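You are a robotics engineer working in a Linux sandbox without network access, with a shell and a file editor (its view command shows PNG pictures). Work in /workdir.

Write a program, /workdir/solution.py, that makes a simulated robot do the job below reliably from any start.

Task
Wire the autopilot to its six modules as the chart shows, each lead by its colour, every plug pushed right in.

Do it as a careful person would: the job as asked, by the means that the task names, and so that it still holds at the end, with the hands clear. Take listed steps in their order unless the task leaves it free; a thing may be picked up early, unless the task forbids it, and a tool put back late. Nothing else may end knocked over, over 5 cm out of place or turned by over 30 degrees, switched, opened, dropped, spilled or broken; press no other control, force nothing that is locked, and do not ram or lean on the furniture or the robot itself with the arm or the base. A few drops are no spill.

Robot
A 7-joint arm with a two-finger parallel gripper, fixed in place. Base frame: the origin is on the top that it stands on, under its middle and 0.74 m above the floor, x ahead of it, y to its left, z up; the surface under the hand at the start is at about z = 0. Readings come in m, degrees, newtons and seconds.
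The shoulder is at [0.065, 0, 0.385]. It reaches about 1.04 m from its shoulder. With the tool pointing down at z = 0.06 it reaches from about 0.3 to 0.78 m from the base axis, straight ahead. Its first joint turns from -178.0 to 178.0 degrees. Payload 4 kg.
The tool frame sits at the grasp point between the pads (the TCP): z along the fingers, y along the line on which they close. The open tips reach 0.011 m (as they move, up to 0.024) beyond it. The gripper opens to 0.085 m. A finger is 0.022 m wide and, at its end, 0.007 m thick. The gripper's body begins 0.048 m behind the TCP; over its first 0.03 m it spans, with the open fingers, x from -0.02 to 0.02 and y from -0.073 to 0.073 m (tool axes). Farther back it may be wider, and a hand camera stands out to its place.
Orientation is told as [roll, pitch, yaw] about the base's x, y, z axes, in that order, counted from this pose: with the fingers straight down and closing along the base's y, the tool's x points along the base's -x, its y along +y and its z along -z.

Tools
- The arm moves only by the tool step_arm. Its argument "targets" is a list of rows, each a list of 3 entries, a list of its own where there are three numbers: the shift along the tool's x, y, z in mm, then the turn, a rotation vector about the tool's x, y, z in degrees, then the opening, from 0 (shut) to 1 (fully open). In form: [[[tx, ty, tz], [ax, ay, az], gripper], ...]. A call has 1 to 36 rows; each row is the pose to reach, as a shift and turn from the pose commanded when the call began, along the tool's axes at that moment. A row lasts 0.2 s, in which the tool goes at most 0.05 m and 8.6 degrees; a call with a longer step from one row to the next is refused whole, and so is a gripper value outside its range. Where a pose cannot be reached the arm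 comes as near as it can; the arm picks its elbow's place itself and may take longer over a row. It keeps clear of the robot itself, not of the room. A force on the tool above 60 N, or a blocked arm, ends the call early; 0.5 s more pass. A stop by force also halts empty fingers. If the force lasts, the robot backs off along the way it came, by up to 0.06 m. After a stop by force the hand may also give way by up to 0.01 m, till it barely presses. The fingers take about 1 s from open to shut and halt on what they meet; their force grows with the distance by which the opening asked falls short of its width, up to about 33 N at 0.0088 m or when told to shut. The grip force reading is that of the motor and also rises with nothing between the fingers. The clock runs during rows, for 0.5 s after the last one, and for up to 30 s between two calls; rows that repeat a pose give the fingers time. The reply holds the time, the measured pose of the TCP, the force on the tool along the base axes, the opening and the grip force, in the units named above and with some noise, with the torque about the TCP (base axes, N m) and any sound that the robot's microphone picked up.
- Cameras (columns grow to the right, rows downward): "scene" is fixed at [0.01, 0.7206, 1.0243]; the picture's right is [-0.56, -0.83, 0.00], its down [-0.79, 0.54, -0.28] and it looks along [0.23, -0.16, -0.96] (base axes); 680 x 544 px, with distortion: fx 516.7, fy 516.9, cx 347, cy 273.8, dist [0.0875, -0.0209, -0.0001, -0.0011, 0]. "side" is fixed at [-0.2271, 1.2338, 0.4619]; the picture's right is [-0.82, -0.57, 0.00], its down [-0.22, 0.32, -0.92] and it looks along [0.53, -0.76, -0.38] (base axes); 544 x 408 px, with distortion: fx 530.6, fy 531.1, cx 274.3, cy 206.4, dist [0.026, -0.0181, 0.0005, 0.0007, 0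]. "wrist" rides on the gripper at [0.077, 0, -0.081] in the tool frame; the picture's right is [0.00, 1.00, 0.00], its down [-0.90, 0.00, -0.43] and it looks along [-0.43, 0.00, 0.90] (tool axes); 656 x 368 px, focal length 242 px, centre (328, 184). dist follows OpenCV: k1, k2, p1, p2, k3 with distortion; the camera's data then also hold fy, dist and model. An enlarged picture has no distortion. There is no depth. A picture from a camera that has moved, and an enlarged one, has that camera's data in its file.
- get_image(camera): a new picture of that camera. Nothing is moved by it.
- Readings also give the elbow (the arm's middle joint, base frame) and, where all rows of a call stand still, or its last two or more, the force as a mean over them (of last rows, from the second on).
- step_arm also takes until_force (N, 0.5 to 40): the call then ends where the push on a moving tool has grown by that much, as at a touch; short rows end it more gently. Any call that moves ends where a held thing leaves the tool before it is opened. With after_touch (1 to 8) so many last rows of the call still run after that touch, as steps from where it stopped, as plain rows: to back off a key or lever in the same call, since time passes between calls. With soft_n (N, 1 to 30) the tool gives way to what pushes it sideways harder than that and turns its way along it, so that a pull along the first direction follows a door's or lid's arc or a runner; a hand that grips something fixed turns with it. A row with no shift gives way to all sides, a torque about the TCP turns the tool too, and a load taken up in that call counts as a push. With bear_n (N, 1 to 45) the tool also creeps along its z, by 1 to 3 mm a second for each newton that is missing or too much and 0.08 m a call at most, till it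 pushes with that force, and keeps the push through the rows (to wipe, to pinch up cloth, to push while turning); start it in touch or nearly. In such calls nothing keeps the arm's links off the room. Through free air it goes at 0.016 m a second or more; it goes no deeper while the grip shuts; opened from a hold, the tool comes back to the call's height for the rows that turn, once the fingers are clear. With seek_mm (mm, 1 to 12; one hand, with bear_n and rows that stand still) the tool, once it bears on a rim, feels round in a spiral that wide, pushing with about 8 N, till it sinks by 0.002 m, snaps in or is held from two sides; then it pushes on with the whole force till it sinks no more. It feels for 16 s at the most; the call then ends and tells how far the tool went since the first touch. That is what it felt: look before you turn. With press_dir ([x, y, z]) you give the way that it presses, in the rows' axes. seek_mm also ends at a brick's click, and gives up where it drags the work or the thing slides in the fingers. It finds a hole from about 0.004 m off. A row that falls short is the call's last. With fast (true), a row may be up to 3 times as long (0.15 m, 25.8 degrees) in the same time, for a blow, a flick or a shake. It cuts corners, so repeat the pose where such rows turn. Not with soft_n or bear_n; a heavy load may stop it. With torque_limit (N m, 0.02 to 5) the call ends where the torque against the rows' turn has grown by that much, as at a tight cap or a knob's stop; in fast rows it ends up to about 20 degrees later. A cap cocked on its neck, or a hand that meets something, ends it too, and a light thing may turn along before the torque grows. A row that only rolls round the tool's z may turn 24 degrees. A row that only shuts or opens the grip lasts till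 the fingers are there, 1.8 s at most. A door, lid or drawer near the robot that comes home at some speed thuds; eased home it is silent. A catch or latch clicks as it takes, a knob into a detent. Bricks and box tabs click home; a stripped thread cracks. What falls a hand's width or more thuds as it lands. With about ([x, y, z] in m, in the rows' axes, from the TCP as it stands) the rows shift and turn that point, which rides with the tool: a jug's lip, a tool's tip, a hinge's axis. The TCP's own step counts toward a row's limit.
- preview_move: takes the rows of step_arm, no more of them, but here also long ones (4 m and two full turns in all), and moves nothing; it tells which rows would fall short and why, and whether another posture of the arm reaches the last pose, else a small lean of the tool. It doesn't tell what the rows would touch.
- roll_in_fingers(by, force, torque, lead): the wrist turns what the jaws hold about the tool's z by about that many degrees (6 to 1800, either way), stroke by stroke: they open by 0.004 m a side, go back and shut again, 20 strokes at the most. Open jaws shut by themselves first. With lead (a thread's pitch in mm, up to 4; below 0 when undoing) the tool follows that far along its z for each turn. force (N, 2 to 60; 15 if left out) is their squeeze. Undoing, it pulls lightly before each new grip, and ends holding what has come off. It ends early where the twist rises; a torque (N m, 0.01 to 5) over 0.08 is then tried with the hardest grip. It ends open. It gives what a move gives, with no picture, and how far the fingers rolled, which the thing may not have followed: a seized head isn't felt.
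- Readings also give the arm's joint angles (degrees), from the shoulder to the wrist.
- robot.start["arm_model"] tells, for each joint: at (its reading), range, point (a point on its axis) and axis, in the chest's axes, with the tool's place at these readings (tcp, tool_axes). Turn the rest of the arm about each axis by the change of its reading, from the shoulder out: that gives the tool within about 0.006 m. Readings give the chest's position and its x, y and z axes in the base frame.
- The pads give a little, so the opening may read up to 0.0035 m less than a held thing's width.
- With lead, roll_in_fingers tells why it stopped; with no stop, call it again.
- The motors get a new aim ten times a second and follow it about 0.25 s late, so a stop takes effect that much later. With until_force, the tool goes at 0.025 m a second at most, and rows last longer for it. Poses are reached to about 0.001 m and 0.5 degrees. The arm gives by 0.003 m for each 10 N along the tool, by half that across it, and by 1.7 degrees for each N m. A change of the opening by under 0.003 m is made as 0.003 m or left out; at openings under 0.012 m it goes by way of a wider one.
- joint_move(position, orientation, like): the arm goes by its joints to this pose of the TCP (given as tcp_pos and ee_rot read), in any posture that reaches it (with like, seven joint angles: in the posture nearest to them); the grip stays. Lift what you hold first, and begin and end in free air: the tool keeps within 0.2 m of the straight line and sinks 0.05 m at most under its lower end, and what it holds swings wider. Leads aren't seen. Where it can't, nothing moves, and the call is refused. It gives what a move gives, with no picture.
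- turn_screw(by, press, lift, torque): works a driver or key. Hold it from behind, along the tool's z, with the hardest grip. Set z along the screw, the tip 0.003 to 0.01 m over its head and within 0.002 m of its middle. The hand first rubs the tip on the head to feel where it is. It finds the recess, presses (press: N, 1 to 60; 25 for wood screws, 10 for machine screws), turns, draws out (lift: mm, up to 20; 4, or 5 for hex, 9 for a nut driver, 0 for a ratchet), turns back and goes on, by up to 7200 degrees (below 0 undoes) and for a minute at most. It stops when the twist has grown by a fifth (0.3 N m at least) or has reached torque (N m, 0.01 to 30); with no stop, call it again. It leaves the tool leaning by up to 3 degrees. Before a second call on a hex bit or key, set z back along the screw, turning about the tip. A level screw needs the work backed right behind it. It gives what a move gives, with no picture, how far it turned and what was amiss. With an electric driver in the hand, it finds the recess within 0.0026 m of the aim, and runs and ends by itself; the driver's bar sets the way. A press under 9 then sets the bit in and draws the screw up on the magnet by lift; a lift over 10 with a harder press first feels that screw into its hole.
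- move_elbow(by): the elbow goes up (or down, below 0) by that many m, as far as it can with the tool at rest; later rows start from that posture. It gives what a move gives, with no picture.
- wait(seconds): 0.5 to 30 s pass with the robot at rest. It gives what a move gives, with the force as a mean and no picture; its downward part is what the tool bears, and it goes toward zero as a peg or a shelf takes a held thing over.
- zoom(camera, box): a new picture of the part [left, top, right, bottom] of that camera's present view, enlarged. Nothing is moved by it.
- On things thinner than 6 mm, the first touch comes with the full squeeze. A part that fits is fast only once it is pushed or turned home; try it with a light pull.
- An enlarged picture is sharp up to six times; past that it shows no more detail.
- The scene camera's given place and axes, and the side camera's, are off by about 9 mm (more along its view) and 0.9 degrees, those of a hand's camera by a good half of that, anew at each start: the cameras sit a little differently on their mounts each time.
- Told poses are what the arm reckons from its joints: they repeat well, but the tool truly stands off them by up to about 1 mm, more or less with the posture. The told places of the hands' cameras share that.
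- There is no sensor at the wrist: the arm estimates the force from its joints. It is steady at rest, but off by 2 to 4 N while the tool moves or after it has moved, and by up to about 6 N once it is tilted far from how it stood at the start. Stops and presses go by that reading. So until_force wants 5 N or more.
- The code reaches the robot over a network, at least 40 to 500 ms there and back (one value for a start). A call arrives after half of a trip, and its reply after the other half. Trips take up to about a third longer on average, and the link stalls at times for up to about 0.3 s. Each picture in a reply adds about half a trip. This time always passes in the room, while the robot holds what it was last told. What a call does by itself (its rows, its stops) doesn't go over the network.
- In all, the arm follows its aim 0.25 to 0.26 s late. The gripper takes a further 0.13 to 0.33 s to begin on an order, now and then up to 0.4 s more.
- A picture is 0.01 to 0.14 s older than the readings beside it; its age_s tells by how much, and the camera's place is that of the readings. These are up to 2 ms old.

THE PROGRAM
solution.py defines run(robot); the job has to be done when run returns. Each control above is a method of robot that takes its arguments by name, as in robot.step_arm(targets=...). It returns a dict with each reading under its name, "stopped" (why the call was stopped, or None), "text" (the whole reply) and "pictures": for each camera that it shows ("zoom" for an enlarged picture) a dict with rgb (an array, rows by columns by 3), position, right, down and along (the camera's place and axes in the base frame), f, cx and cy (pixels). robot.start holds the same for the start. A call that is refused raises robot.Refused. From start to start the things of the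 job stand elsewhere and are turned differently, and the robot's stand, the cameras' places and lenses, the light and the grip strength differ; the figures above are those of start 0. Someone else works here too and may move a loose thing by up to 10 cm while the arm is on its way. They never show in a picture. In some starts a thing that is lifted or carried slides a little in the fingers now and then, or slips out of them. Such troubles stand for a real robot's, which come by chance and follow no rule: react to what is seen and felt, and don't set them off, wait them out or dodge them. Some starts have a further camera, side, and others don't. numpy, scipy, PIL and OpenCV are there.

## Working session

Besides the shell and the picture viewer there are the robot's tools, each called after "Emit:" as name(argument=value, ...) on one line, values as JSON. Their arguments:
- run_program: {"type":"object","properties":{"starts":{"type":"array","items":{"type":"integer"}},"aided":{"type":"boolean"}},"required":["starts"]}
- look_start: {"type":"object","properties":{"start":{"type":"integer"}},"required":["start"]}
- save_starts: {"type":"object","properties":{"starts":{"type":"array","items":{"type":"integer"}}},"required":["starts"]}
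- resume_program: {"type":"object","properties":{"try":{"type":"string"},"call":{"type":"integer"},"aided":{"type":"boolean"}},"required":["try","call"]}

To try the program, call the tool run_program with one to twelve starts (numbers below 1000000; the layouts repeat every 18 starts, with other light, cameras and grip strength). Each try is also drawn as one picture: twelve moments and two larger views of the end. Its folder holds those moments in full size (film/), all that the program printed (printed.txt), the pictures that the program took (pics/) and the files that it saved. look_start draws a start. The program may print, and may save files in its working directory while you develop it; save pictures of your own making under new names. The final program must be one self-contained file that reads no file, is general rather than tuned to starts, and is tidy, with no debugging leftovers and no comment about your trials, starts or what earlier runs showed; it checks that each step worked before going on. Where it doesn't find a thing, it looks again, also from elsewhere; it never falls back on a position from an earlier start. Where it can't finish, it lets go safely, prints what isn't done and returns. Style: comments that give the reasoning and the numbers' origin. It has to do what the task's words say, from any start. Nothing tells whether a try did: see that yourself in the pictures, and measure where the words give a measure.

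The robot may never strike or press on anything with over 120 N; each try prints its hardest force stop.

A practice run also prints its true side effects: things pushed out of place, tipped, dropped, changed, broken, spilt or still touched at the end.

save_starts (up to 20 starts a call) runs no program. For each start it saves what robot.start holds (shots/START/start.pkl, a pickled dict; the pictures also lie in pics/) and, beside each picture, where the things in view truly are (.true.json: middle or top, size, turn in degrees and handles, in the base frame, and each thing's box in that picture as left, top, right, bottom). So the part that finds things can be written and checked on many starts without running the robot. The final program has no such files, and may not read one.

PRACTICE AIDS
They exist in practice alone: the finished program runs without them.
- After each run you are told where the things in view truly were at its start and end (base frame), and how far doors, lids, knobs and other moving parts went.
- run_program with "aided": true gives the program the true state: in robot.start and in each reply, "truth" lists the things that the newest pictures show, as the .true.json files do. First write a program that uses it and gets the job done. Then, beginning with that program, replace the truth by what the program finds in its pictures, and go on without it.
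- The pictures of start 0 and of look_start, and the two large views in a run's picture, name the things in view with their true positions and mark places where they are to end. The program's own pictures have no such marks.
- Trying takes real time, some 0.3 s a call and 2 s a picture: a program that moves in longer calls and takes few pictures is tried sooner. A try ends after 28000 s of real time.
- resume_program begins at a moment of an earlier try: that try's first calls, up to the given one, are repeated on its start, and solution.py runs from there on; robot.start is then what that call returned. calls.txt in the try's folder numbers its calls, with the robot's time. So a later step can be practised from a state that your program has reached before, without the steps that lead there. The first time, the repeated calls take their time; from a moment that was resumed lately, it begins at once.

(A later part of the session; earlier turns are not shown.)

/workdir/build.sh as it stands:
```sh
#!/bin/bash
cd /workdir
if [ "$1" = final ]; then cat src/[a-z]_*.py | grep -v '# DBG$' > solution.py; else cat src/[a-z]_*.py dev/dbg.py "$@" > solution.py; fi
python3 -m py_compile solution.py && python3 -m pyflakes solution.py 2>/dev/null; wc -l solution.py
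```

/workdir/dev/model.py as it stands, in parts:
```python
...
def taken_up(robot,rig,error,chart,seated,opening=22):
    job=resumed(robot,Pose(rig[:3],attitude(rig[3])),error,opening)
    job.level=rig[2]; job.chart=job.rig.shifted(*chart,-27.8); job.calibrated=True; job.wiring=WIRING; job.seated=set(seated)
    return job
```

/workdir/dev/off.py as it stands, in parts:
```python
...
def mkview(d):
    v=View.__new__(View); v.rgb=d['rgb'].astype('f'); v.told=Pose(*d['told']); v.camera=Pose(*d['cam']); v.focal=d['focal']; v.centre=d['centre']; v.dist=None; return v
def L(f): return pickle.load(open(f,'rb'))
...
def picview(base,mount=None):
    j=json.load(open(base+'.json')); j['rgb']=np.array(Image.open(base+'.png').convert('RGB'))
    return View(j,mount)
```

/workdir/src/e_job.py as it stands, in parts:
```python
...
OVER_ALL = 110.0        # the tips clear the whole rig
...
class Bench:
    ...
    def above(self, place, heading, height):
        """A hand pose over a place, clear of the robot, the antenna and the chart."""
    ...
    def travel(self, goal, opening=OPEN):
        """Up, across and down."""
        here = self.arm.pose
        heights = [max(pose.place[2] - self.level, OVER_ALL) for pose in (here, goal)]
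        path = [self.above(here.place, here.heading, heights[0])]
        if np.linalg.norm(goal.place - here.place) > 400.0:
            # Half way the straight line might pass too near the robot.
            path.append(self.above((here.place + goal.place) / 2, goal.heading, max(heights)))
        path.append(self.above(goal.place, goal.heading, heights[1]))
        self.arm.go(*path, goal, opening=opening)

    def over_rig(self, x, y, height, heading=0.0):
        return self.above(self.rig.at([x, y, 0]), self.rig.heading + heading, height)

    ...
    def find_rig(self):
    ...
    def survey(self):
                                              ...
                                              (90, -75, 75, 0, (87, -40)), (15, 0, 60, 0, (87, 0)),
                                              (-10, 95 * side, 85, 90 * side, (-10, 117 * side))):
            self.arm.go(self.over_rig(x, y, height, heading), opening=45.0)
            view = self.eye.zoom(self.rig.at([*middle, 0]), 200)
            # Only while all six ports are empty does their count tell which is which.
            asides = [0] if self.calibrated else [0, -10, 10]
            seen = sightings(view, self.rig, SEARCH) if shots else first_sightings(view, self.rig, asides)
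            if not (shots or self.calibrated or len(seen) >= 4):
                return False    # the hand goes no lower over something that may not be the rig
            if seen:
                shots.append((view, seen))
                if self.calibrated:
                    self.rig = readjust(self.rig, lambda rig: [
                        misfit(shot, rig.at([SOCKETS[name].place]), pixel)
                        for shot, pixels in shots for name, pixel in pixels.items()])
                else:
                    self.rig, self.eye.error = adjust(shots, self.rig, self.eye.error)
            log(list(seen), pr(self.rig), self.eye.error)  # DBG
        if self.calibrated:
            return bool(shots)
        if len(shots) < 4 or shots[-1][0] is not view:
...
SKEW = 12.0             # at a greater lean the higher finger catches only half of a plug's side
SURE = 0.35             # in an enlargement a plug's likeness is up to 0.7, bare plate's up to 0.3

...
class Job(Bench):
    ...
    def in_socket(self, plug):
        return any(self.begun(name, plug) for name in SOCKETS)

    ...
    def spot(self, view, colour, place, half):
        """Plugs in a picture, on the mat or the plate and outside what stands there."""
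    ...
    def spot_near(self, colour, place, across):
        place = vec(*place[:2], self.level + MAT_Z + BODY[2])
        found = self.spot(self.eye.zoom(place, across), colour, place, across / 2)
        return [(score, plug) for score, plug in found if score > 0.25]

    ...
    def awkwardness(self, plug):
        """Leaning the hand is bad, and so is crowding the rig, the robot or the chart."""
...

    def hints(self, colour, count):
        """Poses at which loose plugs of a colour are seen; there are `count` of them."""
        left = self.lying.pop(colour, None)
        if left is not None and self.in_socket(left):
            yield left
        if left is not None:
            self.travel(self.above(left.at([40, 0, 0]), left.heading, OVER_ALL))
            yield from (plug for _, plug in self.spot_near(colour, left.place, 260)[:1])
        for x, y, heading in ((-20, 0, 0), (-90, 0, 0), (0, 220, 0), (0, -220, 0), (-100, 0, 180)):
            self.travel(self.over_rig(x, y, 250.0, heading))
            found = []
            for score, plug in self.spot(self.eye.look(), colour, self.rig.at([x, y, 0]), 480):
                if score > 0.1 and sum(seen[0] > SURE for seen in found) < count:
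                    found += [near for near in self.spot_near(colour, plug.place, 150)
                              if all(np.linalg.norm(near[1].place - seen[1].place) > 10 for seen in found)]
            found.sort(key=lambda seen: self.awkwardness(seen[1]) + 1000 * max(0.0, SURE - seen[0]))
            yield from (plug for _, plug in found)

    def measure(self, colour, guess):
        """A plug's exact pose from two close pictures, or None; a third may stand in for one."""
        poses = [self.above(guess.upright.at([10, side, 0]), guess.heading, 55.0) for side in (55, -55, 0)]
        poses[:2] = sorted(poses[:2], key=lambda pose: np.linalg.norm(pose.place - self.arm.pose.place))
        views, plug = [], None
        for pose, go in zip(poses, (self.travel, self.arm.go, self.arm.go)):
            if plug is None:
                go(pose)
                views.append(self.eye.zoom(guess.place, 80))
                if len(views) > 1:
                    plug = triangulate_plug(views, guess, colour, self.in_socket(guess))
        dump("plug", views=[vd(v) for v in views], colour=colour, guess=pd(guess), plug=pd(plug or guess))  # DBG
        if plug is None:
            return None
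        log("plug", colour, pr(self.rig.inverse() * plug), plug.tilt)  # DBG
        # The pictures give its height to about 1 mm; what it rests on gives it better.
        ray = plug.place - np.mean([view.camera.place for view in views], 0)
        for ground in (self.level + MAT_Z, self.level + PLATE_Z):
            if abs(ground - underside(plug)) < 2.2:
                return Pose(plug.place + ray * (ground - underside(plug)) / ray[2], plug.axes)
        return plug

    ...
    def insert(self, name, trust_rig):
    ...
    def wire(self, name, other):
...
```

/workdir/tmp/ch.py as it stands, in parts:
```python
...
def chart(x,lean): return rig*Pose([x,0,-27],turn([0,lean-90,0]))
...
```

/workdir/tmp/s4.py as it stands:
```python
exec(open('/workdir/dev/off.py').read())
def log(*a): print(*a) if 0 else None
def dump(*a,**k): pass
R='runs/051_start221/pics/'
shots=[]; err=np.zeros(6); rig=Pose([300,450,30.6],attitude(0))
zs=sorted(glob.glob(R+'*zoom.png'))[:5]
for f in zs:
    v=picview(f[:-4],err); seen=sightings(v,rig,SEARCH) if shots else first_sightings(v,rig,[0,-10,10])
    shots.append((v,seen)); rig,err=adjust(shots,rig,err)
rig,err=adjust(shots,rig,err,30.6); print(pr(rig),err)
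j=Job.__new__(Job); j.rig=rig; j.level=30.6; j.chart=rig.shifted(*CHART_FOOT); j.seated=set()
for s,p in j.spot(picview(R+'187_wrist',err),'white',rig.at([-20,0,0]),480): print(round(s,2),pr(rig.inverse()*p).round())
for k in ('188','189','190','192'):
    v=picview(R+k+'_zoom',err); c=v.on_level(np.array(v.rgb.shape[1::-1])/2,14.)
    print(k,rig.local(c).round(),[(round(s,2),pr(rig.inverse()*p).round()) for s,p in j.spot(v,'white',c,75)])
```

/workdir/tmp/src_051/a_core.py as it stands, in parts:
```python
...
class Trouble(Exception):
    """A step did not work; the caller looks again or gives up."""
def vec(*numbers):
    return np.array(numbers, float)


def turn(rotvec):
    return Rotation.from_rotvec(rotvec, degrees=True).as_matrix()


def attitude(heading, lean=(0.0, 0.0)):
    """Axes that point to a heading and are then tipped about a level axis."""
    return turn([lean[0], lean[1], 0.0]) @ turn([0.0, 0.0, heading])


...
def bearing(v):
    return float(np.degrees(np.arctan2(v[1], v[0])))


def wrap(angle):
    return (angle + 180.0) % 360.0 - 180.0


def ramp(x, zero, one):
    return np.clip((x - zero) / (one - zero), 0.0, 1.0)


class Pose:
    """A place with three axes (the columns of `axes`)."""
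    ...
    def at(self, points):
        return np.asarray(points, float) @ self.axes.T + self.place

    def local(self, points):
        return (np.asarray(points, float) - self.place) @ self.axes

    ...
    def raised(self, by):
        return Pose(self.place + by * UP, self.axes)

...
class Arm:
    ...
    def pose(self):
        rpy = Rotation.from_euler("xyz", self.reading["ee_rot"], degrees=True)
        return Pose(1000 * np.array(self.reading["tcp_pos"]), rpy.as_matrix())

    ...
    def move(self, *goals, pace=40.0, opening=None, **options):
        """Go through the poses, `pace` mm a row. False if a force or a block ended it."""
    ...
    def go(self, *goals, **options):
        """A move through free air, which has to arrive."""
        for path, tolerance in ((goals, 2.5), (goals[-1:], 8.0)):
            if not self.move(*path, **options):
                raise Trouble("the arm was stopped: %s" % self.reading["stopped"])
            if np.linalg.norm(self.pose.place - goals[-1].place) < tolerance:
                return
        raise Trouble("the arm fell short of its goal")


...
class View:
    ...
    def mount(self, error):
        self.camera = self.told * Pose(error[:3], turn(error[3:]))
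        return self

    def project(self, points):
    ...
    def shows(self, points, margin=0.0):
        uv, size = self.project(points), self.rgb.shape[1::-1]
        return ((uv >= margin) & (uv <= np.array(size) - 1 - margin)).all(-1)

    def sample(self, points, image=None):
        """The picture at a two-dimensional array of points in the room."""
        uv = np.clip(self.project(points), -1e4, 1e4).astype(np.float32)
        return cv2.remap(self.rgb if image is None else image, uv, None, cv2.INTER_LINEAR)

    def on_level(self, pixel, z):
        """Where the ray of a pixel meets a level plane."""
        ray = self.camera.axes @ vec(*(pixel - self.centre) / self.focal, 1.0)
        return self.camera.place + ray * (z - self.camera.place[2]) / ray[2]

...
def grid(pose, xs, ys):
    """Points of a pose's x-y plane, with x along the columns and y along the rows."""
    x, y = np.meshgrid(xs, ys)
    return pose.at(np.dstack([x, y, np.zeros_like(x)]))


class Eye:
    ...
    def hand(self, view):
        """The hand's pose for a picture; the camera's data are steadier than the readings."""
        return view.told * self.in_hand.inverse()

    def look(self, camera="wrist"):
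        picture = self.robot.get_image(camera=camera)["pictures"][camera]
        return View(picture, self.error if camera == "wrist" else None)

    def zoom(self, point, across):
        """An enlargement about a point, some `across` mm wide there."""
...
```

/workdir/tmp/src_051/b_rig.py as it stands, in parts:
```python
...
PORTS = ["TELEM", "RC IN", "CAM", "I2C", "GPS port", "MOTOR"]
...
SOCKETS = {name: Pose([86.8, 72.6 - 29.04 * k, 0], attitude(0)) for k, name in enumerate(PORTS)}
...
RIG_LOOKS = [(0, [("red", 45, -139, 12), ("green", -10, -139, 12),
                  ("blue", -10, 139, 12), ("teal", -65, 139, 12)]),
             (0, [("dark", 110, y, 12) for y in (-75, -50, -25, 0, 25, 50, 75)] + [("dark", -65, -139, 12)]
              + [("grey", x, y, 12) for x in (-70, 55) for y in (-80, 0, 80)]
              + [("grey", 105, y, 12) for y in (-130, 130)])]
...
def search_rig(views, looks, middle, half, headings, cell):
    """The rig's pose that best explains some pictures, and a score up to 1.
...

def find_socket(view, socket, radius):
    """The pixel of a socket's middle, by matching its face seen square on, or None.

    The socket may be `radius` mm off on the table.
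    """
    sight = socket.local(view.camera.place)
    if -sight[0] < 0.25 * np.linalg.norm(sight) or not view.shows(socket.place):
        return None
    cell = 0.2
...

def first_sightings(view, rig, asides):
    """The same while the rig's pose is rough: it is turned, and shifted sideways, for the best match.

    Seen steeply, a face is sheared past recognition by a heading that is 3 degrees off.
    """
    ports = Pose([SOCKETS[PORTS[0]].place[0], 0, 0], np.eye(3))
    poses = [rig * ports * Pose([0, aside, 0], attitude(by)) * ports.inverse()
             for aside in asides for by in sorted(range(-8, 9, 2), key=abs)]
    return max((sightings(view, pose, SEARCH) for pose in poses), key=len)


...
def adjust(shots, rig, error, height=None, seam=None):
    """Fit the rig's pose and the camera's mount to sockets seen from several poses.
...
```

```bash
cd /workdir && sed -i 's/^def dump.*/def dump(*a,**k): pass\nvd=pd=lambda x:0/' tmp/s4.py && python3 tmp/s4.py; cat dev/model.py
cat > dev/e32.py <<'EOF'


def run(robot):
    print(robot.start['text'])
EOF
./build.sh dev/e32.py
```

```text
[299.87 450.31  30.6    0.     0.    -0.04] [ 2.76 -0.39 -4.21  0.31 -0.28 -0.02]
0.39 [-117. -266.  -15.   -2.  128.  126.]
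0.32 [ -91. -137.   -5.   76.   63.   60.]
0.28 [ 117. -267.  -16.    4.    6.   -5.]
0.26 [161. -30. -15.  71. -73. -67.]
0.25 [-91. 127.  -8.  -3.  -1.  95.]
0.23 [ -90. -151.   -8.   -4.    1.   90.]
0.22 [-91. 150.  -9.   2.   1. -91.]
0.17 [165. 117. -11.  72. -71. -67.]
188 [-117. -266.  -17.] [(0.71, array([-116., -267.,  -17.,    2.,   -8.,  179.])), (0.09, array([ -85., -339.,  -16.,   66.,   68.,   69.])), (0.09, array([ -85., -300.,  -15.,   66.,   68.,   70.])), (0.07, array([ -87., -247.,  -16.,    3.,    7.,  -91.])), (0.06, array([ -85., -273.,  -13.,   71.,   65.,   75.])), (0.05, array([ -86., -324.,  -14.,   67.,  -72.,  -67.])), (0.03, array([-111., -330.,  -16.,   26.,  114.,  116.])), (0.02, array([ -90., -203.,  -15.,    6.,  123.,  125.]))]
189 [ -91. -129.  -17.] [(0.35, array([-61., -83.,  -8.,  72., -77., -71.])), (0.26, array([-60., -64.,  -6.,  72., -75., -67.])), (0.22, array([ -91., -150.,   -8.,   -1.,   -1.,   94.])), (0.21, array([ -90., -126.,   -9.,    1.,   -2.,  -96.])), (0.15, array([ -91., -112.,   -7.,   70.,   69.,   70.])), (0.07, array([-123., -163.,  -14.,   69.,  -65.,  -64.])), (0.05, array([-120., -122.,  -17.,   -1.,    2.,  -88.])), (0.03, array([-122., -182.,  -15.,   65.,  -73.,  -74.]))]
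190 [161. -31. -17.] [(0.22, array([163.,  19., -15.,  67.,  69.,  62.])), (0.2, array([164., -29., -17., -12.,   8., -89.])), (0.18, array([163.,  -1., -15.,  72.,  66.,  74.])), (0.15, array([140.,  26., -17.,   0.,  -5.,   7.])), (0.14, array([138., -24., -16.,  92.,   0.,   1.])), (0.12, array([ 119., -103.,   -7.,   90.,   -1.,    2.])), (0.11, array([ 164., -106.,  -15.,   71.,   58.,   66.])), (0.05, array([  97., -105.,   -8.,   60.,  -77.,  -72.]))]
192 [-91. 127. -17.] [(0.4, array([-60.,  83.,  -7.,  59.,  69.,  76.])), (0.2, array([-91., 150.,  -8.,   0.,  -2., -93.])), (0.06, array([-62., 177., -14.,  93.,   1.,  -0.])), (0.04, array([-121.,   66.,  -15.,   71.,   68.,   66.])), (0.04, array([-122.,   89.,  -17.,    0.,   -0.,   94.])), (0.03, array([-121.,  105.,  -15.,   73.,   68.,   68.])), (0.03, array([-117.,  185.,  -15.,   90.,   10.,   11.])), (0.02, array([-58., 201., -17.,   1.,  -0.,  95.]))]
MODEL={'point':[[0.06, 0.0, -0.1283], [0.0654, -0.0005, 0.0], [0.0797, 0.0919, 0.1886], [0.0814, 0.1843, 0.3777], [0.0525, 0.357, 0.2645], [0.0409, 0.445, 0.2067], [0.0408, 0.4451, 0.0393]],'tcp': [0.0408, 0.4452, -0.1028]}
def resumed(robot,rig,error,opening):
    robot.start.setdefault('arm_model',MODEL)
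    robot.start['pictures']=robot.get_image(camera='wrist')['pictures']
    job=Job(robot); hook(job); job.rig=job.bench=rig; job.eye.error=np.array(error,float); job.arm.opening=opening
    return job
WIRING={'TELEM':'red','MODEM':'red','RC IN':'yellow','RECEIVER':'yellow','CAM':'blue','CAMERA':'blue','I2C':'green','RANGE':'green','GPS port':'white','GPS':'white','MOTOR':'purple','ESC':'purple'}
def taken_up(robot,rig,error,chart,seated,opening=22):
    job=resumed(robot,Pose(rig[:3],attitude(rig[3])),error,opening)
    job.level=rig[2]; job.chart=job.rig.shifted(*chart,-27.8); job.calibrated=True; job.wiring=WIRING; job.seated=set(seated)
    return job
1486 solution.py
```

Emit:
resume_program(try="051_start221", call=177)

```text
start 221: the program ran to its end; ended at 394 s after 0 calls; force stops 0; side effects: none; picture: runs/052_start221/film.png
truly, at the start (base frame, m): red signal lead middle [0.3, 0.77, 0.011]; red plug middle [0.42, 0.77, 0.014], turned 90.0 degrees; red plug middle [0.18, 0.77, 0.014], turned 90.0 degrees; yellow signal lead middle [0.3, 0.235, 0.011]; yellow plug middle [0.42, 0.235, 0.014], turned 90.0 degrees; yellow plug middle [0.18, 0.235, 0.014], turned 90.0 degrees; blue signal lead middle [0.3, 0.664, 0.011]; blue plug middle [0.42, 0.665, 0.014], turned 90.0 degrees; blue plug middle [0.18, 0.665, 0.014], turned 90.0 degrees; green signal lead middle [0.3, 0.129, 0.011]; green plug middle [0.42, 0.13, 0.014], turned 90.0 degrees; green plug middle [0.18, 0.13, 0.014], turned 90.0 degrees; white signal lead middle [0.3, 0.182, 0.011]; white plug middle [0.42, 0.183, 0.014], turned 90.0 degrees; white plug middle [0.18, 0.183, 0.014], turned 90.0 degrees; purple signal lead middle [0.3, 0.717, 0.011]
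truly, at the end (base frame, m): red signal lead middle [0.3, 0.77, 0.011]; red plug middle [0.42, 0.77, 0.014], turned 90.0 degrees; red plug middle [0.181, 0.77, 0.014], turned 90.0 degrees; yellow signal lead middle [0.32, 0.435, 0.025]; yellow plug middle [0.381, 0.493, 0.031], turned 91.0 degrees; yellow plug middle [0.346, 0.338, 0.031], turned -180.0 degrees; blue signal lead middle [0.277, 0.43, 0.023]; blue plug middle [0.236, 0.338, 0.031], turned 0.0 degrees; blue plug middle [0.38, 0.464, 0.031], turned -87.0 degrees; green signal lead middle [0.281, 0.465, 0.025]; green plug middle [0.381, 0.435, 0.031], turned 90.0 degrees; green plug middle [0.236, 0.561, 0.031], turned 0.0 degrees; white signal lead middle [0.3, 0.182, 0.011]; white plug middle [0.419, 0.183, 0.014], turned 90.0 degrees; white plug middle [0.18, 0.183, 0.014], turned 90.0 degrees; purple signal lead middle [0.3, 0.717, 0.011]
time_s: 393.5
tcp_pos: [0.2596, 0.3834, 0.2685]
ee_rot: [0.3, 0.1, -53.8]
contact_force: [1.7, -1.7, -1.0]
wrist_torque: [0.08, 0.13, 0.07]
grip_width: 0.022
finger_force: 0.0
joint angles: [26.7, 84.9, -119.2, 100.4, -101.0, -117.4, 175.3]
elbow: [0.4411, 0.175, 0.4269]
out of reach, approached as far as the arm can: row 19 (row 19: joint 6, 7 at its end (1 is at the shoulder); short by 0.011 m and 7.0 degrees)
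joints allow a turn about the tool's z of: [360.0, 0.0]
chest position: [0.0001, 0.0, 0.3847]
chest axes: [[1.0, 0.0, 0.0], [0.0, 1.0, 0.0], [0.0, 0.0, 1.0]]
```

```bash
cd /workdir && grep -H "out of reach" runs/0[3-5]*/moves.txt | sed 's/runs.//; s/.moves.txt//' | cut -c1-290 | tail -30; python3 - <<'EOF'
import glob,re,numpy as np
Q=[];T=[]
for f in glob.glob('/workdir/runs/0[45]*/moves.txt'):
    for l in open(f):
        m=re.search(r' q \[([^\]]*)\]',l); n=re.match(r'\s*([\d.]+)\s+([\d.]+)s\s+(\d+) rows',l)
        if m and n:
            Q.append(np.array(m.group(1).split(),float))
            ex=float(n.group(2))-0.2*int(n.group(3))
            if ex>6 and int(n.group(3))>3: T.append((f[14:26],l[:150]))
Q=np.array(Q); print(len(Q)); print(Q.min(0),Q.max(0),np.percentile(Q,[0.1,99.9],axis=0),sep='\n')
print(len(T)); [print(*t) for t in T[:20]]
# scores of enlargements
tr=[];fa=[]
for f in glob.glob('/workdir/runs/0[45]*/log.txt'):
    for l in open(f):
        m=re.search(r'spot (\w+) 75.00 (.*)',l)
        if m:
            for s,p in re.findall(r'\[([\d.]+), \[([^\]]*)\]',m.group(2)):
                x,y=map(float,p.split()[:2]); true=abs(abs(x)-116)<5 and min(abs(abs(y)-c) for c in (215,267,320))<5
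                (tr if true else fa).append((float(s),m.group(1),f[14:26],x,y))
print(len(tr),sorted(tr)[:25]); print(len(fa),sorted(fa)[::-1][:25])
EOF
```

```text
036_start0: 733.5  1.0s  4 rows miss [ 11.  -16.9 -16. ] at [150.5 524.9  50.6] h -144.8 t 50.2 F [3.4 1.7 2.3] w 22.4 q [ 96  97  27   9   1 117 -53]   out of reach, approached as far as the arm can: row 2 (row 2: joint 6 at its end (1 is at the shoulder); short by 0.003 m and 0.0 degrees
036_start0: 755.6  1.3s  4 rows miss [ 10.3 -15.2 -14.4] at [150.3 526.4  52. ] h -144.8 t 50.0 F [3.  0.3 1.1] w 22.0 q [ 96  97  29   9   0 117 -53]   out of reach, approached as far as the arm can: row 3 (row 3: joint 6 at its end (1 is at the shoulder); short by 0.012 m and 0.0 degrees
036_start0: 777.2  1.3s  4 rows miss [  9.4 -14.8 -13.8] at [149.6 526.8  53.1] h -144.6 t 49.9 F [3.3 2.2 0.6] w 22.0 q [ 96  97  29   9  -1 117 -52]   out of reach, approached as far as the arm can: row 3 (row 3: joint 6 at its end (1 is at the shoulder); short by 0.012 m and 0.0 degrees
036_start0: 799.1  1.2s  4 rows miss [  9.8 -14.7 -13.8] at [150.3 526.8  52.5] h -144.7 t 49.9 F [3.  1.2 1. ] w 22.0 q [ 95  97  30   8  -2 118 -52]   out of reach, approached as far as the arm can: row 3 (row 3: joint 6 at its end (1 is at the shoulder); short by 0.01 m and 0.0 degrees)
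037_start0: 727.6  2.7s 11 rows miss [ 2.7 -4.9  8.5] at [184.4 529.3 117.7] h -144.9 t 51.0 F [ 2.9  2.  -0.7] w 1.5 q [ 94  90  31  15   1 117 -47]   out of reach, approached as far as the arm can: row 8 (row 8: joint 6 at its end (1 is at the shoulder); short by 0.002 m and 5.0 degrees)
039_start0: 791.0  1.4s  4 rows miss [  8.7 -13.  -12.5] at [148.1 528.1  54.3] h -144.5 t 49.9 F [1.7 1.3 2. ] w 21.6 q [ 95  97  26   6   2 119 -53]   out of reach, approached as far as the arm can: row 3 (row 3: joint 6 at its end (1 is at the shoulder); short by 0.009 m and 0.0 degrees
039_start0: 874.1  1.3s  4 rows miss [  9.4 -13.8 -13.1] at [149.9 527.3  54. ] h -144.8 t 49.8 F [ 1.9  0.4 -0.4] w 22.0 q [ 95  97  29   6  -1 118 -52]   out of reach, approached as far as the arm can: row 3 (row 3: joint 6 at its end (1 is at the shoulder); short by 0.01 m and 0.0 degre
039_start0: 957.2  1.2s  4 rows miss [ 10.  -15.2 -14.7] at [149.7 526.4  51.9] h -144.8 t 50.0 F [3.  1.1 0.5] w 22.0 q [ 95  97  29   8  -1 118 -53]   out of reach, approached as far as the arm can: row 3 (row 3: joint 6 at its end (1 is at the shoulder); short by 0.012 m and 0.0 degrees
047_start188:  37.4  5.2s 21 rows miss [ 18.8 -16.9  -0.1] at [ 80.8 308.  409.9] h 90.1 t 0.2 F [-0.8 -1.4 -0.5] w 22.4 q [  89    1    4  105    0   74 -176]   out of reach, approached as far as the arm can: row 20 (row 20: joint 7 at its end (1 is at the shoulder); short by 0.025 m and 
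047_start188:  39.4  2.0s  1 rows miss [ 6.5 -5.7 -0.1] at [ 68.5 319.2 409.9] h 90.1 t 0.2 F [-0.2 -1.4 -1.2] w 22.4 q [ 127    2   41  105   -1   74 -176]   out of reach, approached as far as the arm can: row 1 (row 1: the arm would meet the robot's body; short by 0.008 m and 0.0 degrees
047_start188:  41.9  1.5s  4 rows miss [ -0.2   0.9 -19.8] at [ 68.5 320.1 435.1] h 90.1 t 0.2 F [ 0.1  0.5 -0.1] w 26.4 q [ 173    0   87  101   -1   79 -175]   out of reach, approached as far as the arm can: row 3 (row 3: the arm would meet the robot's body; short by 0.008 m and 0.0 degr
8699
[ -78.    0.  -82.   10.  -84.  -30. -176.]
[173.  89.  97. 141.  68. 100. 176.]
[[ -67.       1.698  -62.302   13.     -77.     -18.    -160.302]
 [ 112.      88.      70.     138.      65.302   96.     174.   ]]
42
044_start152  298.5 11.6s 22 rows miss [ 0.6 -0.2 -0.4] at [ 585.2 -404.2  152.5] h -151.5 t 0.3 F [-0.4  2.1  0.6] w 22.1 q [-49  66 -34  49  33  72  51]  

049_start200  286.2 22.4s 11 rows miss [-0.4 -0.4  0.4] at [426.1 224.8  86.4] h -0.5 t 0.4 F [ 2.2 -2.1  1.4] w 22.1 q [ 13  50 -28 109  42  32 110]  

049_start201  300.6 12.4s 11 rows miss [-0.3  0.5 -0.4] at [424.3 230.9  85.8] h -0.9 t 0.2 F [-0.1  1.4  1. ] w 22.0 q [ 16  48 -24 109  37  30 114]  

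047_start194  308.6 12.9s 11 rows miss [-0.3 -0.  -0.7] at [ 463.9 -141.5   85.1] h -46.5 t 0.1 F [-0.7  0.5 -1.7] w 22.0 q [-36  49 -24 110  38  30 118]  

041_start123  284.0 15.0s 11 rows miss [-0.5  0.  -0.5] at [451.5 -63.6  84.8] h -44.8 t 0.1 F [ 0.8  0.6 -0.4] w 22.0 q [-32  50 -33 116  53  32  96]  

041_start123  463.9 26.5s 23 rows miss [-0.2 -0.6 -0.1] at [479.7 201.2 232.1] h -128.3 t 0.3 F [ 0.3  0.6 -1.5] w 22.0 q [  5  36 -31  97  22  53   6]  

049_start204  342.9 15.0s 11 rows miss [-1.2 -0.4 -0.6] at [ 443.9 -119.8   84.4] h -49.1 t 0.3 F [-1.4 -0.2  1.4] w 21.6 q [-36  48 -26 114  44  28 108]  

050_start202  210.2 17.0s  5 rows miss [-0.1  0.5 -0.4] at [411.2 187.2  56. ] h -0.1 t 0.3 F [ 0.7 -0.5  1.4] w 21.9 q [ 20  49 -12 116  30  18 123]  

050_start202  292.3  9.8s 11 rows miss [ 0.1 -0.1 -0.3] at [428.7 186.6  85.5] h -1.2 t 0.1 F [-0.3 -1.2  1.4] w 21.9 q [ 10  48 -25 113  41  29 115]  

050_start211  271.6 10.7s 11 rows miss [ 0.  -0.2 -0.5] at [405.7 188.8  85.4] h -1.7 t 0.3 F [-1.9 -0.6 -1.1] w 22.1 q [ 12  46 -23 117  42  25 110]  

041_start126  299.7 12.2s 11 rows miss [-0.1  0.4 -0.7] at [417.  300.3  84.9] h 0.7 t 0.2 F [-1.6  0.9  0.8] w 22.1 q [ 31  49 -14 102  20  32 123]  

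049_start206  323.0 22.1s 22 rows miss [ 0.3 -0.4 -0.4] at [ 586.3 -405.3  152.2] h -151.1 t 0.4 F [-0.2  0.7 -0.2] w 21.9 q [-47  66 -28  48  27  71  54]  

049_start203  272.9 16.0s 11 rows miss [ 0.4 -0.6 -0.4] at [428.  238.   85.1] h -1.5 t 0.1 F [-0.7 -0.1  0.3] w 22.0 q [ 20  48 -19 108  30  29 119]  

050_start204  276.1 12.2s 11 rows miss [ 0.2 -0.6 -0.7] at [ 447.7 -119.3   84.4] h -47.6 t 0.4 F [ 0.1 -1.   2.5] w 21.6 q [-34  48 -25 114  41  27 112]  

041_start124  293.6 11.6s 11 rows miss [-0.4 -0.   0.6] at [426.8 287.9  86.2] h -1.4 t 0.1 F [0.8 0.7 1.2] w 22.1 q [ 17  54 -34 102  45  39 102]  

044_start162  270.1 11.3s 11 rows miss [-0.   0.4 -0.3] at [418.4 301.6  85.3] h 0.5 t 0.1 F [-1.5  2.2  1.3] w 22.0 q [ 30  49 -15 102  22  32 122]  

050_start212  344.7 15.4s 11 rows miss [ 0.1  1.1 -0.4] at [ 464.4 -138.3   85.6] h -46.6 t 0.3 F [ 1.9 -1.9 -1. ] w 22.1 q [-36  49 -26 110  39  31 117]  

049_start202  239.8 16.9s  5 rows miss [0.3 0.2 0.3] at [411.9 187.   56.6] h 0.0 t 0.2 F [ 1.3 -0.7  2.2] w 21.9 q [ 18  49 -14 116  34  20 120]  

049_start202  338.5 18.1s 11 rows miss [-0.5 -0.3 -0.2] at [426.8 187.7  85.6] h -0.5 t 0.1 F [-0.1 -0.5  0.9] w 21.9 q [  7  49 -29 113  46  30 111]  

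050_start209  274.9 10.1s 11 rows miss [-0.9 -0.7 -0.2] at [423.8 148.8  85.2] h -0.4 t 0.3 F [ 0.6 -0.3  0.1] w 22.1 q [  2  48 -29 116  49  29 112]  

433 [(0.28, 'purple', '041_start123', -117.0, 266.0), (0.32, 'blue', '041_start123', -116.0, 215.0), (0.38, 'red', '041_start123', -117.0, 318.0), (0.4, 'yellow', '041_start116', -116.0, -215.0), (0.4, 'yellow', '041_start125', -116.0, -214.0), (0.44, 'yellow', '041_start123', -116.0, -216.0), (0.46, 'green', '041_start123', -115.0, -319.0), (0.49, 'white', '041_start123', -116.0, -268.0), (0.49, 'white', '049_start201', 116.0, -269.0), (0.49, 'white', '050_start210', 116.0, -267.0), (0.5, 'white', '042_start134', 115.0, -266.0), (0.5, 'white', '049_start199', 117.0, -267.0), (0.5, 'white', '049_start204', 117.0, -270.0), (0.5, 'white', '050_start204', 116.0, -267.0), (0.51, 'white', '042_start142', 117.0, -267.0), (0.51, 'white', '044_start149', 116.0, -267.0), (0.51, 'white', '044_start152', 116.0, -269.0), (0.51, 'white', '044_start160', 116.0, -267.0), (0.51, 'white', '049_start202', 116.0, -267.0), (0.51, 'white', '049_start203', 115.0, -266.0), (0.51, 'white', '050_start209', 115.0, -267.0), (0.51, 'white', '050_start212', 116.0, -267.0), (0.52, 'white', '041_start116', 117.0, -268.0), (0.52, 'white', '041_start125', 116.0, -267.0), (0.52, 'white', '042_start144', 116.0, -268.0)]
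179 [(0.69, 'red', '041_start124', -121.0, 333.0), (0.63, 'red', '041_start123', -68.0, -15.0), (0.6, 'white', '042_start142', 53.0, 101.0), (0.58, 'white', '042_start144', 54.0, 103.0), (0.55, 'green', '041_start116', -128.0, 70.0), (0.5, 'red', '041_start124', 107.0, 342.0), (0.34, 'white', '050_start208', 155.0, -30.0), (0.32, 'white', '050_start208', 155.0, -30.0), (0.31, 'white', '049_start200', -143.0, -283.0), (0.3, 'red', '041_start123', -112.0, 167.0), (0.29, 'white', '050_start210', 156.0, 24.0), (0.29, 'white', '050_start210', 155.0, -26.0), (0.29, 'white', '050_start208', -146.0, -260.0), (0.29, 'white', '049_start200', -62.0, 83.0), (0.28, 'white', '042_start144', 160.0, -19.0), (0.27, 'white', '050_start204', -143.0, -268.0), (0.27, 'white', '050_start202', -144.0, -312.0), (0.27, 'white', '042_start144', 179.0, -21.0), (0.26, 'white', '049_start204', 142.0, 38.0), (0.26, 'white', '049_start203', -143.0, -270.0), (0.26, 'white', '044_start159', -143.0, -288.0), (0.26, 'white', '042_start142', 15.0, 35.0), (0.26, 'white', '041_start123', 10.0, -11.0), (0.25, 'white', '049_start206', -102.0, -62.0), (0.25, 'white', '049_start204', 173.0, -65.0)]
```

```bash
cd /workdir && python3 - <<'EOF'
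p='src/b_rig.py'; s=open(p).read()
a=s.index('def find_socket'); b=s.index('def first_sightings')
s=s[:a]+'''def match_face(view, socket, radius, least):
    """The pixel at which a socket's face, seen square on, correlates by `least` or more, or None."""
    cell = 0.2
    # A pale bezel round a grey chamfer of 11.7 x 6.2 mm and a black hole of 10.3 x 4.8 mm.
    xs, ys = np.arange(-35, 36) * cell, np.arange(-27, 28) * cell

    def box(width, height):
        return np.outer(ramp(height / 2 - np.abs(ys), -cell / 2, cell / 2),
                        ramp(width / 2 - np.abs(xs), -cell / 2, cell / 2))

    pattern = (1 - 0.45 * box(11.7, 6.2) - 0.55 * box(10.3, 4.8)).astype(np.float32)
    face = Pose(socket.place, socket.axes[:, [1, 2, 0]])
    sight = socket.local(view.camera.place)
    if -sight[0] < 0.25 * np.linalg.norm(sight):
        return None
    # Seen steeply, a small shift on the table is a large one up or down the face.
    n, m = int(radius / cell), int(radius / cell * max(1.0, -sight[2] / sight[0]))
    seen = view.sample(grid(face, np.arange(-35 - n, 36 + n) * cell,
                            np.arange(-27 - m, 28 + m) * cell)).mean(2)
    match = cv2.matchTemplate(seen, cv2.GaussianBlur(pattern, (0, 0), 1.0), cv2.TM_CCOEFF_NORMED)
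    j, i = np.unravel_index(match.argmax(), match.shape)
    if match[j, i] < least or not (0 < i < 2 * n and 0 < j < 2 * m):
        return None

    def summit(a, b, c):
        return 0.5 * (a - c) / min(a - 2 * b + c, -1e-9)

    found = face.at([(i - n + summit(*match[j, i - 1:i + 2])) * cell,
                     (j - m + summit(*match[j - 1:j + 2, i])) * cell, 0])
    return view.project(found) if view.shows(found, 8) else None


def find_socket(view, socket, radius):
    """The pixel of an empty socket's middle, or None. It may be `radius` mm off on the table.

    A face that is off its place looks squashed, so it is matched again where it first showed.
    """
    pixel = match_face(view, socket, radius, 0.7) if view.shows(socket.place) else None
    if pixel is None:
        return None
    return match_face(view, Pose(view.on_level(pixel, socket.place[2]), socket.axes), 2.0, 0.92)


def sightings(view, rig, radius):
    """The pixels of the empty sockets; the modules, twice as far apart, are sought twice as wide."""
    found = {name: find_socket(view, rig * socket, radius * (1 if name in PORTS else 2))
             for name, socket in SOCKETS.items()}
    return {name: pixel for name, pixel in found.items() if pixel is not None}


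'''+s[b:]
open(p,'w').write(s)

p='src/a_core.py'; s=open(p).read()
old='''                return False
            rows = rows[count:]
        return True
'''
new='''                return False
            # A row that falls short ends its call, and the rest of the way with it.
            rows = [] if "out of reach" in self.reading["text"] else rows[count:]
        return True
'''
assert old in s; s=s.replace(old,new)
old='''            if np.linalg.norm(self.pose.place - goals[-1].place) < tolerance:
                return
        raise Trouble("the arm fell short of its goal")
'''
new='''            miss = np.linalg.norm(self.pose.place - goals[-1].place)
            if miss < tolerance:
                return
            if miss > 30.0:
                break    # from so far off, the straight way may not be free
        raise Trouble("the arm fell short of its goal")

    def untwist(self):
        """Go back to the plain posture, high up, if the elbow or the wrist has turned over.

        The arm may do that by itself close to its base; its joints then end too soon.
        """
        _, _, elbow, _, forearm, wrist, _ = self.reading["joint angles"]
        if max(abs(elbow), abs(forearm)) < 100.0 and wrist > -45.0:
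            return
        here, out = self.pose, bearing(self.pose.place - self.shoulder)
        # The swing may dip by 50 mm and stray by 200, so it begins and ends above the chart.
        self.move(here.raised(max(0.0, self.shoulder[2] - here.place[2])))
        place = self.shoulder + attitude(out) @ vec(380.0, 0.0, 30.0)
        self.reading = self.robot.joint_move(position=(place / 1000).tolist(),
                                             orientation=[0.0, 0.0, wrap(out - 90.0)],
                                             like=[out, 10.0, 0.0, 95.0, 0.0, 75.0, 90.0])
        self.commanded, self.arrivals = self.pose, 0
'''
assert old in s; s=s.replace(old,new)
open(p,'w').write(s)

p='src/e_job.py'; s=open(p).read()
old='''        """Up, across and down."""
        here = self.arm.pose
'''
new='''        """Up, across and down, with an empty hand."""
        self.arm.untwist()
        here = self.arm.pose
'''
assert old in s; s=s.replace(old,new)
old=s[s.index('SURE = 0.35'):s.index('\n',s.index('SURE = 0.35'))]
s=s.replace(old,'''SURE = 0.42             # in an enlargement a plug's likeness is up to 0.7, pale plate's up to 0.4
SPAN = 239.0            # from plug to plug of a lead that lies straight''')
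a=s.index('    def hints'); b=s.index('    def measure')
s=s[:a]+'''    def overview(self, colour, middle, count):
        """Plugs that show in the wide picture and again in an enlargement, till `count` are sure."""
        places = [plug.place for score, plug in self.spot(self.eye.look(), colour, middle, 480)
                  if score > 0.1]
        found = []
        while places and sum(score > SURE for score, _ in found) < count:
            for score, plug in self.spot_near(colour, places.pop(0), 150):
                if all(np.linalg.norm(plug.place - seen.place) > 10 for _, seen in found):
                    found.append((score, plug))
                    if score > SURE:
                        # A pale plug may be lost in the wide picture; its partner points to it.
                        places.insert(0, plug.at([-SPAN, 0, 0]))
        return found

    def hints(self, colour, count):
        """Poses at which loose plugs of a colour are seen; there are `count` of them."""
        left = self.lying.pop(colour, None)
        if left is not None and self.in_socket(left):
            yield left
        if left is not None:
            self.travel(self.above(left.at([40, 0, 0]), left.heading, OVER_ALL))
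            yield from (plug for _, plug in self.spot_near(colour, left.place, 260)[:1])
        costs = {}
        for x, y, heading in ((-20, 0, 0), (-90, 0, 0), (0, 220, 0), (0, -220, 0), (-100, 0, 180)):
            self.travel(self.over_rig(x, y, 250.0, heading))
            found = self.overview(colour, self.rig.at([x, y, 0]), count)
            new = {plug: self.awkwardness(plug) + 1000 * max(0.0, SURE - score) for score, plug in found}
            # An awkward or unsure one waits till a better one has been sought everywhere.
            all_seen = sum(score > SURE for score, _ in found) >= count
            for rank, plug in enumerate(sorted(new, key=new.get)):
                if new[plug] < 100.0 or all_seen and rank == 0:
                    yield plug
                else:
                    costs[plug] = new[plug]
        yield from sorted(costs, key=costs.get)

'''+s[b:]
open(p,'w').write(s)
EOF
./build.sh; awk 'length>110' src/*.py | grep -v DBG; python3 tmp/s4.py | head -3
cat > tmp/s5.py <<'EOF'
# survey under injected mount errors; old against new socket search on the aim pictures
exec(open('/workdir/dev/off.py').read())
old={}; exec(''.join(open(f).read() for f in sorted(glob.glob('/workdir/tmp/src_051/[ab]_*.py'))),old)
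rnd=np.random.default_rng(1)
for run,true in (('051_start214',[300,500,0]),('051_start221',[300,450,0]),('051_start213',[502.5,179,-43])):
    zs=sorted(glob.glob(f'runs/{run}/pics/*zoom.png'))[:5]
    for k in range(7):
        e=np.zeros(6) if k==0 else rnd.normal(size=6)*[4,5,9,.5,.5,.5]
        out=[]
        for ns in (old,globals()):
            shots=[]; err=np.zeros(6); rig=None; cnt=[]
            for f in zs:
                v=picview(f[:-4]); v.told=v.told*Pose(e[:3],turn(e[3:])); v.mount(err)
                if rig is None:
                    w=picview(sorted(glob.glob(f'runs/{run}/pics/*wrist.png'))[2][:-4]); w.told=w.told*Pose(e[:3],turn(e[3:])); w.mount(err)
                    rig,_=search_rig([w],RIG_LOOKS,vec(*true[:2],30),150,true[2]+np.arange(-30,31),3.0)
                seen=ns['sightings'](v,rig,13.) if shots else ns['first_sightings'](v,rig,[0,-10,10]); cnt.append(len(seen))
                if seen: shots.append((v,seen)); rig,err=adjust(shots,rig,err)
            if shots: rig,err=adjust(shots,rig,err,30.6)
            out.append((cnt,(np.r_[rig.place[:2],rig.heading]-true).round(1)))
        print(run,e.round(1),*out[0],'|',*out[1],flush=True)
n=0;d=[]
for f in sorted(glob.glob('runs/050*/d*_aim.pkl')):
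    x=L(f); v=mkview(x['view']); rig=Pose(*x['rig'])
    a,b=old['sightings'](v,rig,7.),sightings(v,rig,7.); n+=1
    if set(a)!=set(b): print(f,x['name'],list(a),list(b),[ (v.on_level(b[k],30.6)-(rig*SOCKETS[k]).place).round(1) for k in b])
    d+=[np.linalg.norm(v.on_level(a[k],30.6)-v.on_level(b[k],30.6)) for k in a if k in b]
print(n,np.max(d),np.mean(d))
EOF
timeout 560 python3 tmp/s5.py
```

```text
1533 solution.py
[299.86 450.31  30.6    0.     0.    -0.01] [ 2.85 -0.33 -4.22  0.33 -0.29 -0.03]
0.39 [-117. -266.  -15.   -2.  128.  126.]
0.31 [ -91. -137.   -5.   76.   63.   60.]
051_start214 [0. 0. 0. 0. 0. 0.] [6, 6, 5, 3, 0] [ 6.7  5.3 -0.1] | [6, 5, 5, 3, 3] [ 0.2  0.  -0. ]
051_start214 [ 1.4  4.1  3.  -0.7  0.5  0.2] [6, 6, 5, 3, 0] [11.   6.5 -0.1] | [6, 5, 5, 3, 3] [ 0.2  0.  -0.1]
051_start214 [-2.1  2.9  3.3  0.1  0.   0.3] [6, 6, 5, 3, 0] [ 9.9  3.2 -0.1] | [6, 5, 4, 3, 3] [ 0.2 -0.  -0.1]
051_start214 [-2.9 -0.8 -4.3  0.3  0.  -0.1] [6, 6, 5, 3, 3] [ 0.2 -0.  -0.1] | [6, 5, 5, 3, 3] [ 0.2  0.  -0. ]
051_start214 [-3.1 -1.3  0.1 -0.1  0.6  0.5] [6, 6, 5, 3, 3] [ 0.2 -0.  -0.1] | [6, 5, 5, 3, 3] [ 0.2 -0.  -0.1]
051_start214 [-10.8  -9.4  -1.6  -0.2   0.1   0.1] [6, 6, 5, 3, 3] [ 0.2 -0.  -0.1] | [6, 5, 4, 3, 3] [ 0.2 -0.  -0.1]
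051_start214 [ 8.5 -5.6 -3.4  1.   0.3  0.3] [6, 6, 5, 3, 0] [ 0.8 13.8 -0.1] | [6, 5, 5, 3, 3] [ 0.2 -0.  -0.1]
051_start221 [0. 0. 0. 0. 0. 0.] [6, 6, 5, 2, 3] [-0.1  0.3 -0. ] | [6, 5, 5, 2, 3] [-0.1  0.3 -0. ]
051_start221 [-2.1 -8.2  1.5  0.1 -0.6 -0.3] [6, 5, 6, 2, 3] [-0.1  0.3  0. ] | [6, 5, 5, 2, 3] [-0.2  0.3  0. ]
051_start221 [-0.3 -4.7 -0.9  0.   0.  -0.3] [6, 6, 5, 2, 3] [-0.1  0.3 -0. ] | [6, 5, 5, 2, 3] [-0.2  0.3  0. ]
051_start221 [ 2.4  4.5  2.9 -0.4  0.4 -0.3] [6, 6, 5, 2, 3] [-0.1  0.3 -0. ] | [6, 5, 5, 2, 3] [-0.1  0.3  0. ]
051_start221 [ 3.5 -5.4  8.2 -0.  -0.6 -0.2] [6, 5, 5, 2, 3] [-0.1  0.3  0. ] | [6, 5, 5, 2, 3] [-0.1  0.3 -0. ]
051_start221 [ 0.2  1.4 -8.8 -0.6  0.1 -0.2] [6, 6, 5, 2, 3] [-0.1  0.3 -0. ] | [6, 5, 4, 2, 3] [-0.1  0.3  0. ]
051_start221 [  0.9   3.8 -14.8   0.1   0.6  -0.1] [6, 6, 5, 2, 3] [-0.1  0.3 -0. ] | [6, 5, 5, 2, 3] [-0.1  0.3  0. ]
051_start213 [0. 0. 0. 0. 0. 0.] [6, 5, 5, 2, 3] [-0.3  0.3  0.3] | [6, 5, 5, 2, 3] [-0.3  0.3  0.3]
051_start213 [-3.2  3.8  2.3  0.4 -0.2 -0.7] [6, 5, 4, 2, 1] [-0.2  0.3  0.3] | [6, 5, 5, 2, 3] [-0.3  0.3  0.3]
051_start213 [-0.4 -2.2  7.   0.1 -0.8 -0.6] [6, 5, 5, 2, 3] [-0.3  0.3  0.3] | [6, 5, 5, 2, 3] [-0.3  0.3  0.3]
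051_start213 [ 3.5  3.4 -5.8 -0.   0.2  0.2] [6, 5, 5, 2, 3] [-0.3  0.3  0.3] | [6, 5, 5, 2, 3] [-0.3  0.3  0.3]
051_start213 [ 3.5  1.3 -0.9 -0.1  0.5 -1.1] [6, 6, 5, 2, 3] [-0.2  0.3  0.3] | [6, 5, 5, 2, 3] [-0.3  0.3  0.3]
051_start213 [ -0.6   0.2 -12.8   0.2  -0.3   0.4] [6, 5, 5, 2, 3] [-0.3  0.3  0.3] | [6, 5, 5, 2, 3] [-0.3  0.3  0.3]
051_start213 [-0.5  3.3 11.   0.2 -0.4 -0.8] [6, 5, 5, 2, 1] [-0.4  0.3  0.3] | [6, 5, 5, 2, 3] [-0.3  0.3  0.3]
99 0.03378649891826467 0.005582140036923614
```

```bash
cd /workdir && cat > dev/e33.py <<'EOF'


def run(robot):
    job=taken_up(robot,[299.9,450.3,30.6,0.0],[2.8,-0.4,-4.2,0.3,-0.3,0.0],(174,0),['CAM','CAMERA','I2C','RANGE','RC IN','RECEIVER'])
    t=job.arm.reading['time_s']
    job.arm.untwist(); print(job.arm.reading['text'])
    job.find_rig()
    job.wire('GPS port','GPS'); job.wire('GPS','GPS port')
    print(sorted(job.seated))
EOF
./build.sh dev/model.py dev/e33.py
```

```text
1553 solution.py
```

Emit:
resume_program(try="051_start221", call=177)

```text
start 221: the program ran to its end; ended at 505 s after 56 calls; force stops 0; side effects: none; picture: runs/053_start221/film.png
truly, at the start (base frame, m): red signal lead middle [0.3, 0.77, 0.011]; red plug middle [0.42, 0.77, 0.014], turned 90.0 degrees; red plug middle [0.18, 0.77, 0.014], turned 90.0 degrees; yellow signal lead middle [0.3, 0.235, 0.011]; yellow plug middle [0.42, 0.235, 0.014], turned 90.0 degrees; yellow plug middle [0.18, 0.235, 0.014], turned 90.0 degrees; blue signal lead middle [0.3, 0.664, 0.011]; blue plug middle [0.42, 0.665, 0.014], turned 90.0 degrees; blue plug middle [0.18, 0.665, 0.014], turned 90.0 degrees; green signal lead middle [0.3, 0.129, 0.011]; green plug middle [0.42, 0.13, 0.014], turned 90.0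 degrees; green plug middle [0.18, 0.13, 0.014], turned 90.0 degrees; white signal lead middle [0.3, 0.182, 0.011]; white plug middle [0.42, 0.183, 0.014], turned 90.0 degrees; white plug middle [0.18, 0.183, 0.014], turned 90.0 degrees; purple signal lead middle [0.3, 0.717, 0.011]
truly, at the end (base frame, m): red signal lead middle [0.3, 0.77, 0.011]; red plug middle [0.42, 0.77, 0.014], turned 90.0 degrees; red plug middle [0.181, 0.77, 0.014], turned 90.0 degrees; yellow signal lead middle [0.32, 0.435, 0.025]; yellow plug middle [0.381, 0.493, 0.031], turned 91.0 degrees; yellow plug middle [0.346, 0.338, 0.031], turned -180.0 degrees; blue signal lead middle [0.278, 0.431, 0.023]; blue plug middle [0.236, 0.338, 0.031], turned 0.0 degrees; blue plug middle [0.381, 0.464, 0.031], turned -88.0 degrees; green signal lead middle [0.281, 0.465, 0.025]; green plug middle [0.381, 0.436, 0.031], turned 89.0 degrees; green plug middle [0.236, 0.561, 0.031], turned 0.0 degrees; white signal lead middle [0.324, 0.46, 0.026]; white plug middle [0.381, 0.406, 0.031], turned 90.0 degrees; white plug middle [0.346, 0.561, 0.031], turned 0.0 degrees; purple signal lead middle [0.3, 0.717, 0.011]
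time_s: 405.4
tcp_pos: [0.2346, 0.3343, 0.4145]
ee_rot: [-0.1, 0.2, -26.9]
contact_force: [-2.1, -1.5, -3.2]
wrist_torque: [0.06, -0.23, 0.07]
grip_width: 0.022
finger_force: 0.1
joint angles: [57.7, 10.1, -5.2, 93.8, 0.8, 76.2, 90.1]
elbow: [0.104, 0.0589, 0.799]
chest position: [0.0001, 0.0, 0.3847]
chest axes: [[1.0, 0.0, 0.0], [0.0, 1.0, 0.0], [0.0, 0.0, 1.0]]
['CAM', 'CAMERA', 'GPS', 'GPS port', 'I2C', 'RANGE', 'RC IN', 'RECEIVER']
```

```bash
cd /workdir && cat build.sh && wc -l src/*.py && grep -n "CAMERA" src/*.py && awk 'length>110{print FILENAME": "FNR}' src/*.py
```

```text
#!/bin/bash
cd /workdir
if [ "$1" = final ]; then cat src/[a-z]_*.py | grep -v '# DBG$' > solution.py; else cat src/[a-z]_*.py dev/dbg.py "$@" > solution.py; fi
python3 -m py_compile solution.py && python3 -m pyflakes solution.py 2>/dev/null; wc -l solution.py
  360 src/a_core.py
  187 src/b_rig.py
  223 src/c_plug.py
   53 src/d_chart.py
  680 src/e_job.py
 1503 total
src/a_core.py:273:CAMERA = vec(-77.0, 0.0, 81.0)   # the wrist camera in the hand frame
src/b_rig.py:36:           "RECEIVER": (45, -1), "ESC": (-10, -1), "CAMERA": (-65, -1)}
src/d_chart.py:13:                      "RECEIVER": (162, -122), "ESC": (104, -123), "CAMERA": (45, -124)})
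src/e_job.py: 236
src/e_job.py: 237
src/e_job.py: 304
src/e_job.py: 530
src/e_job.py: 650
```

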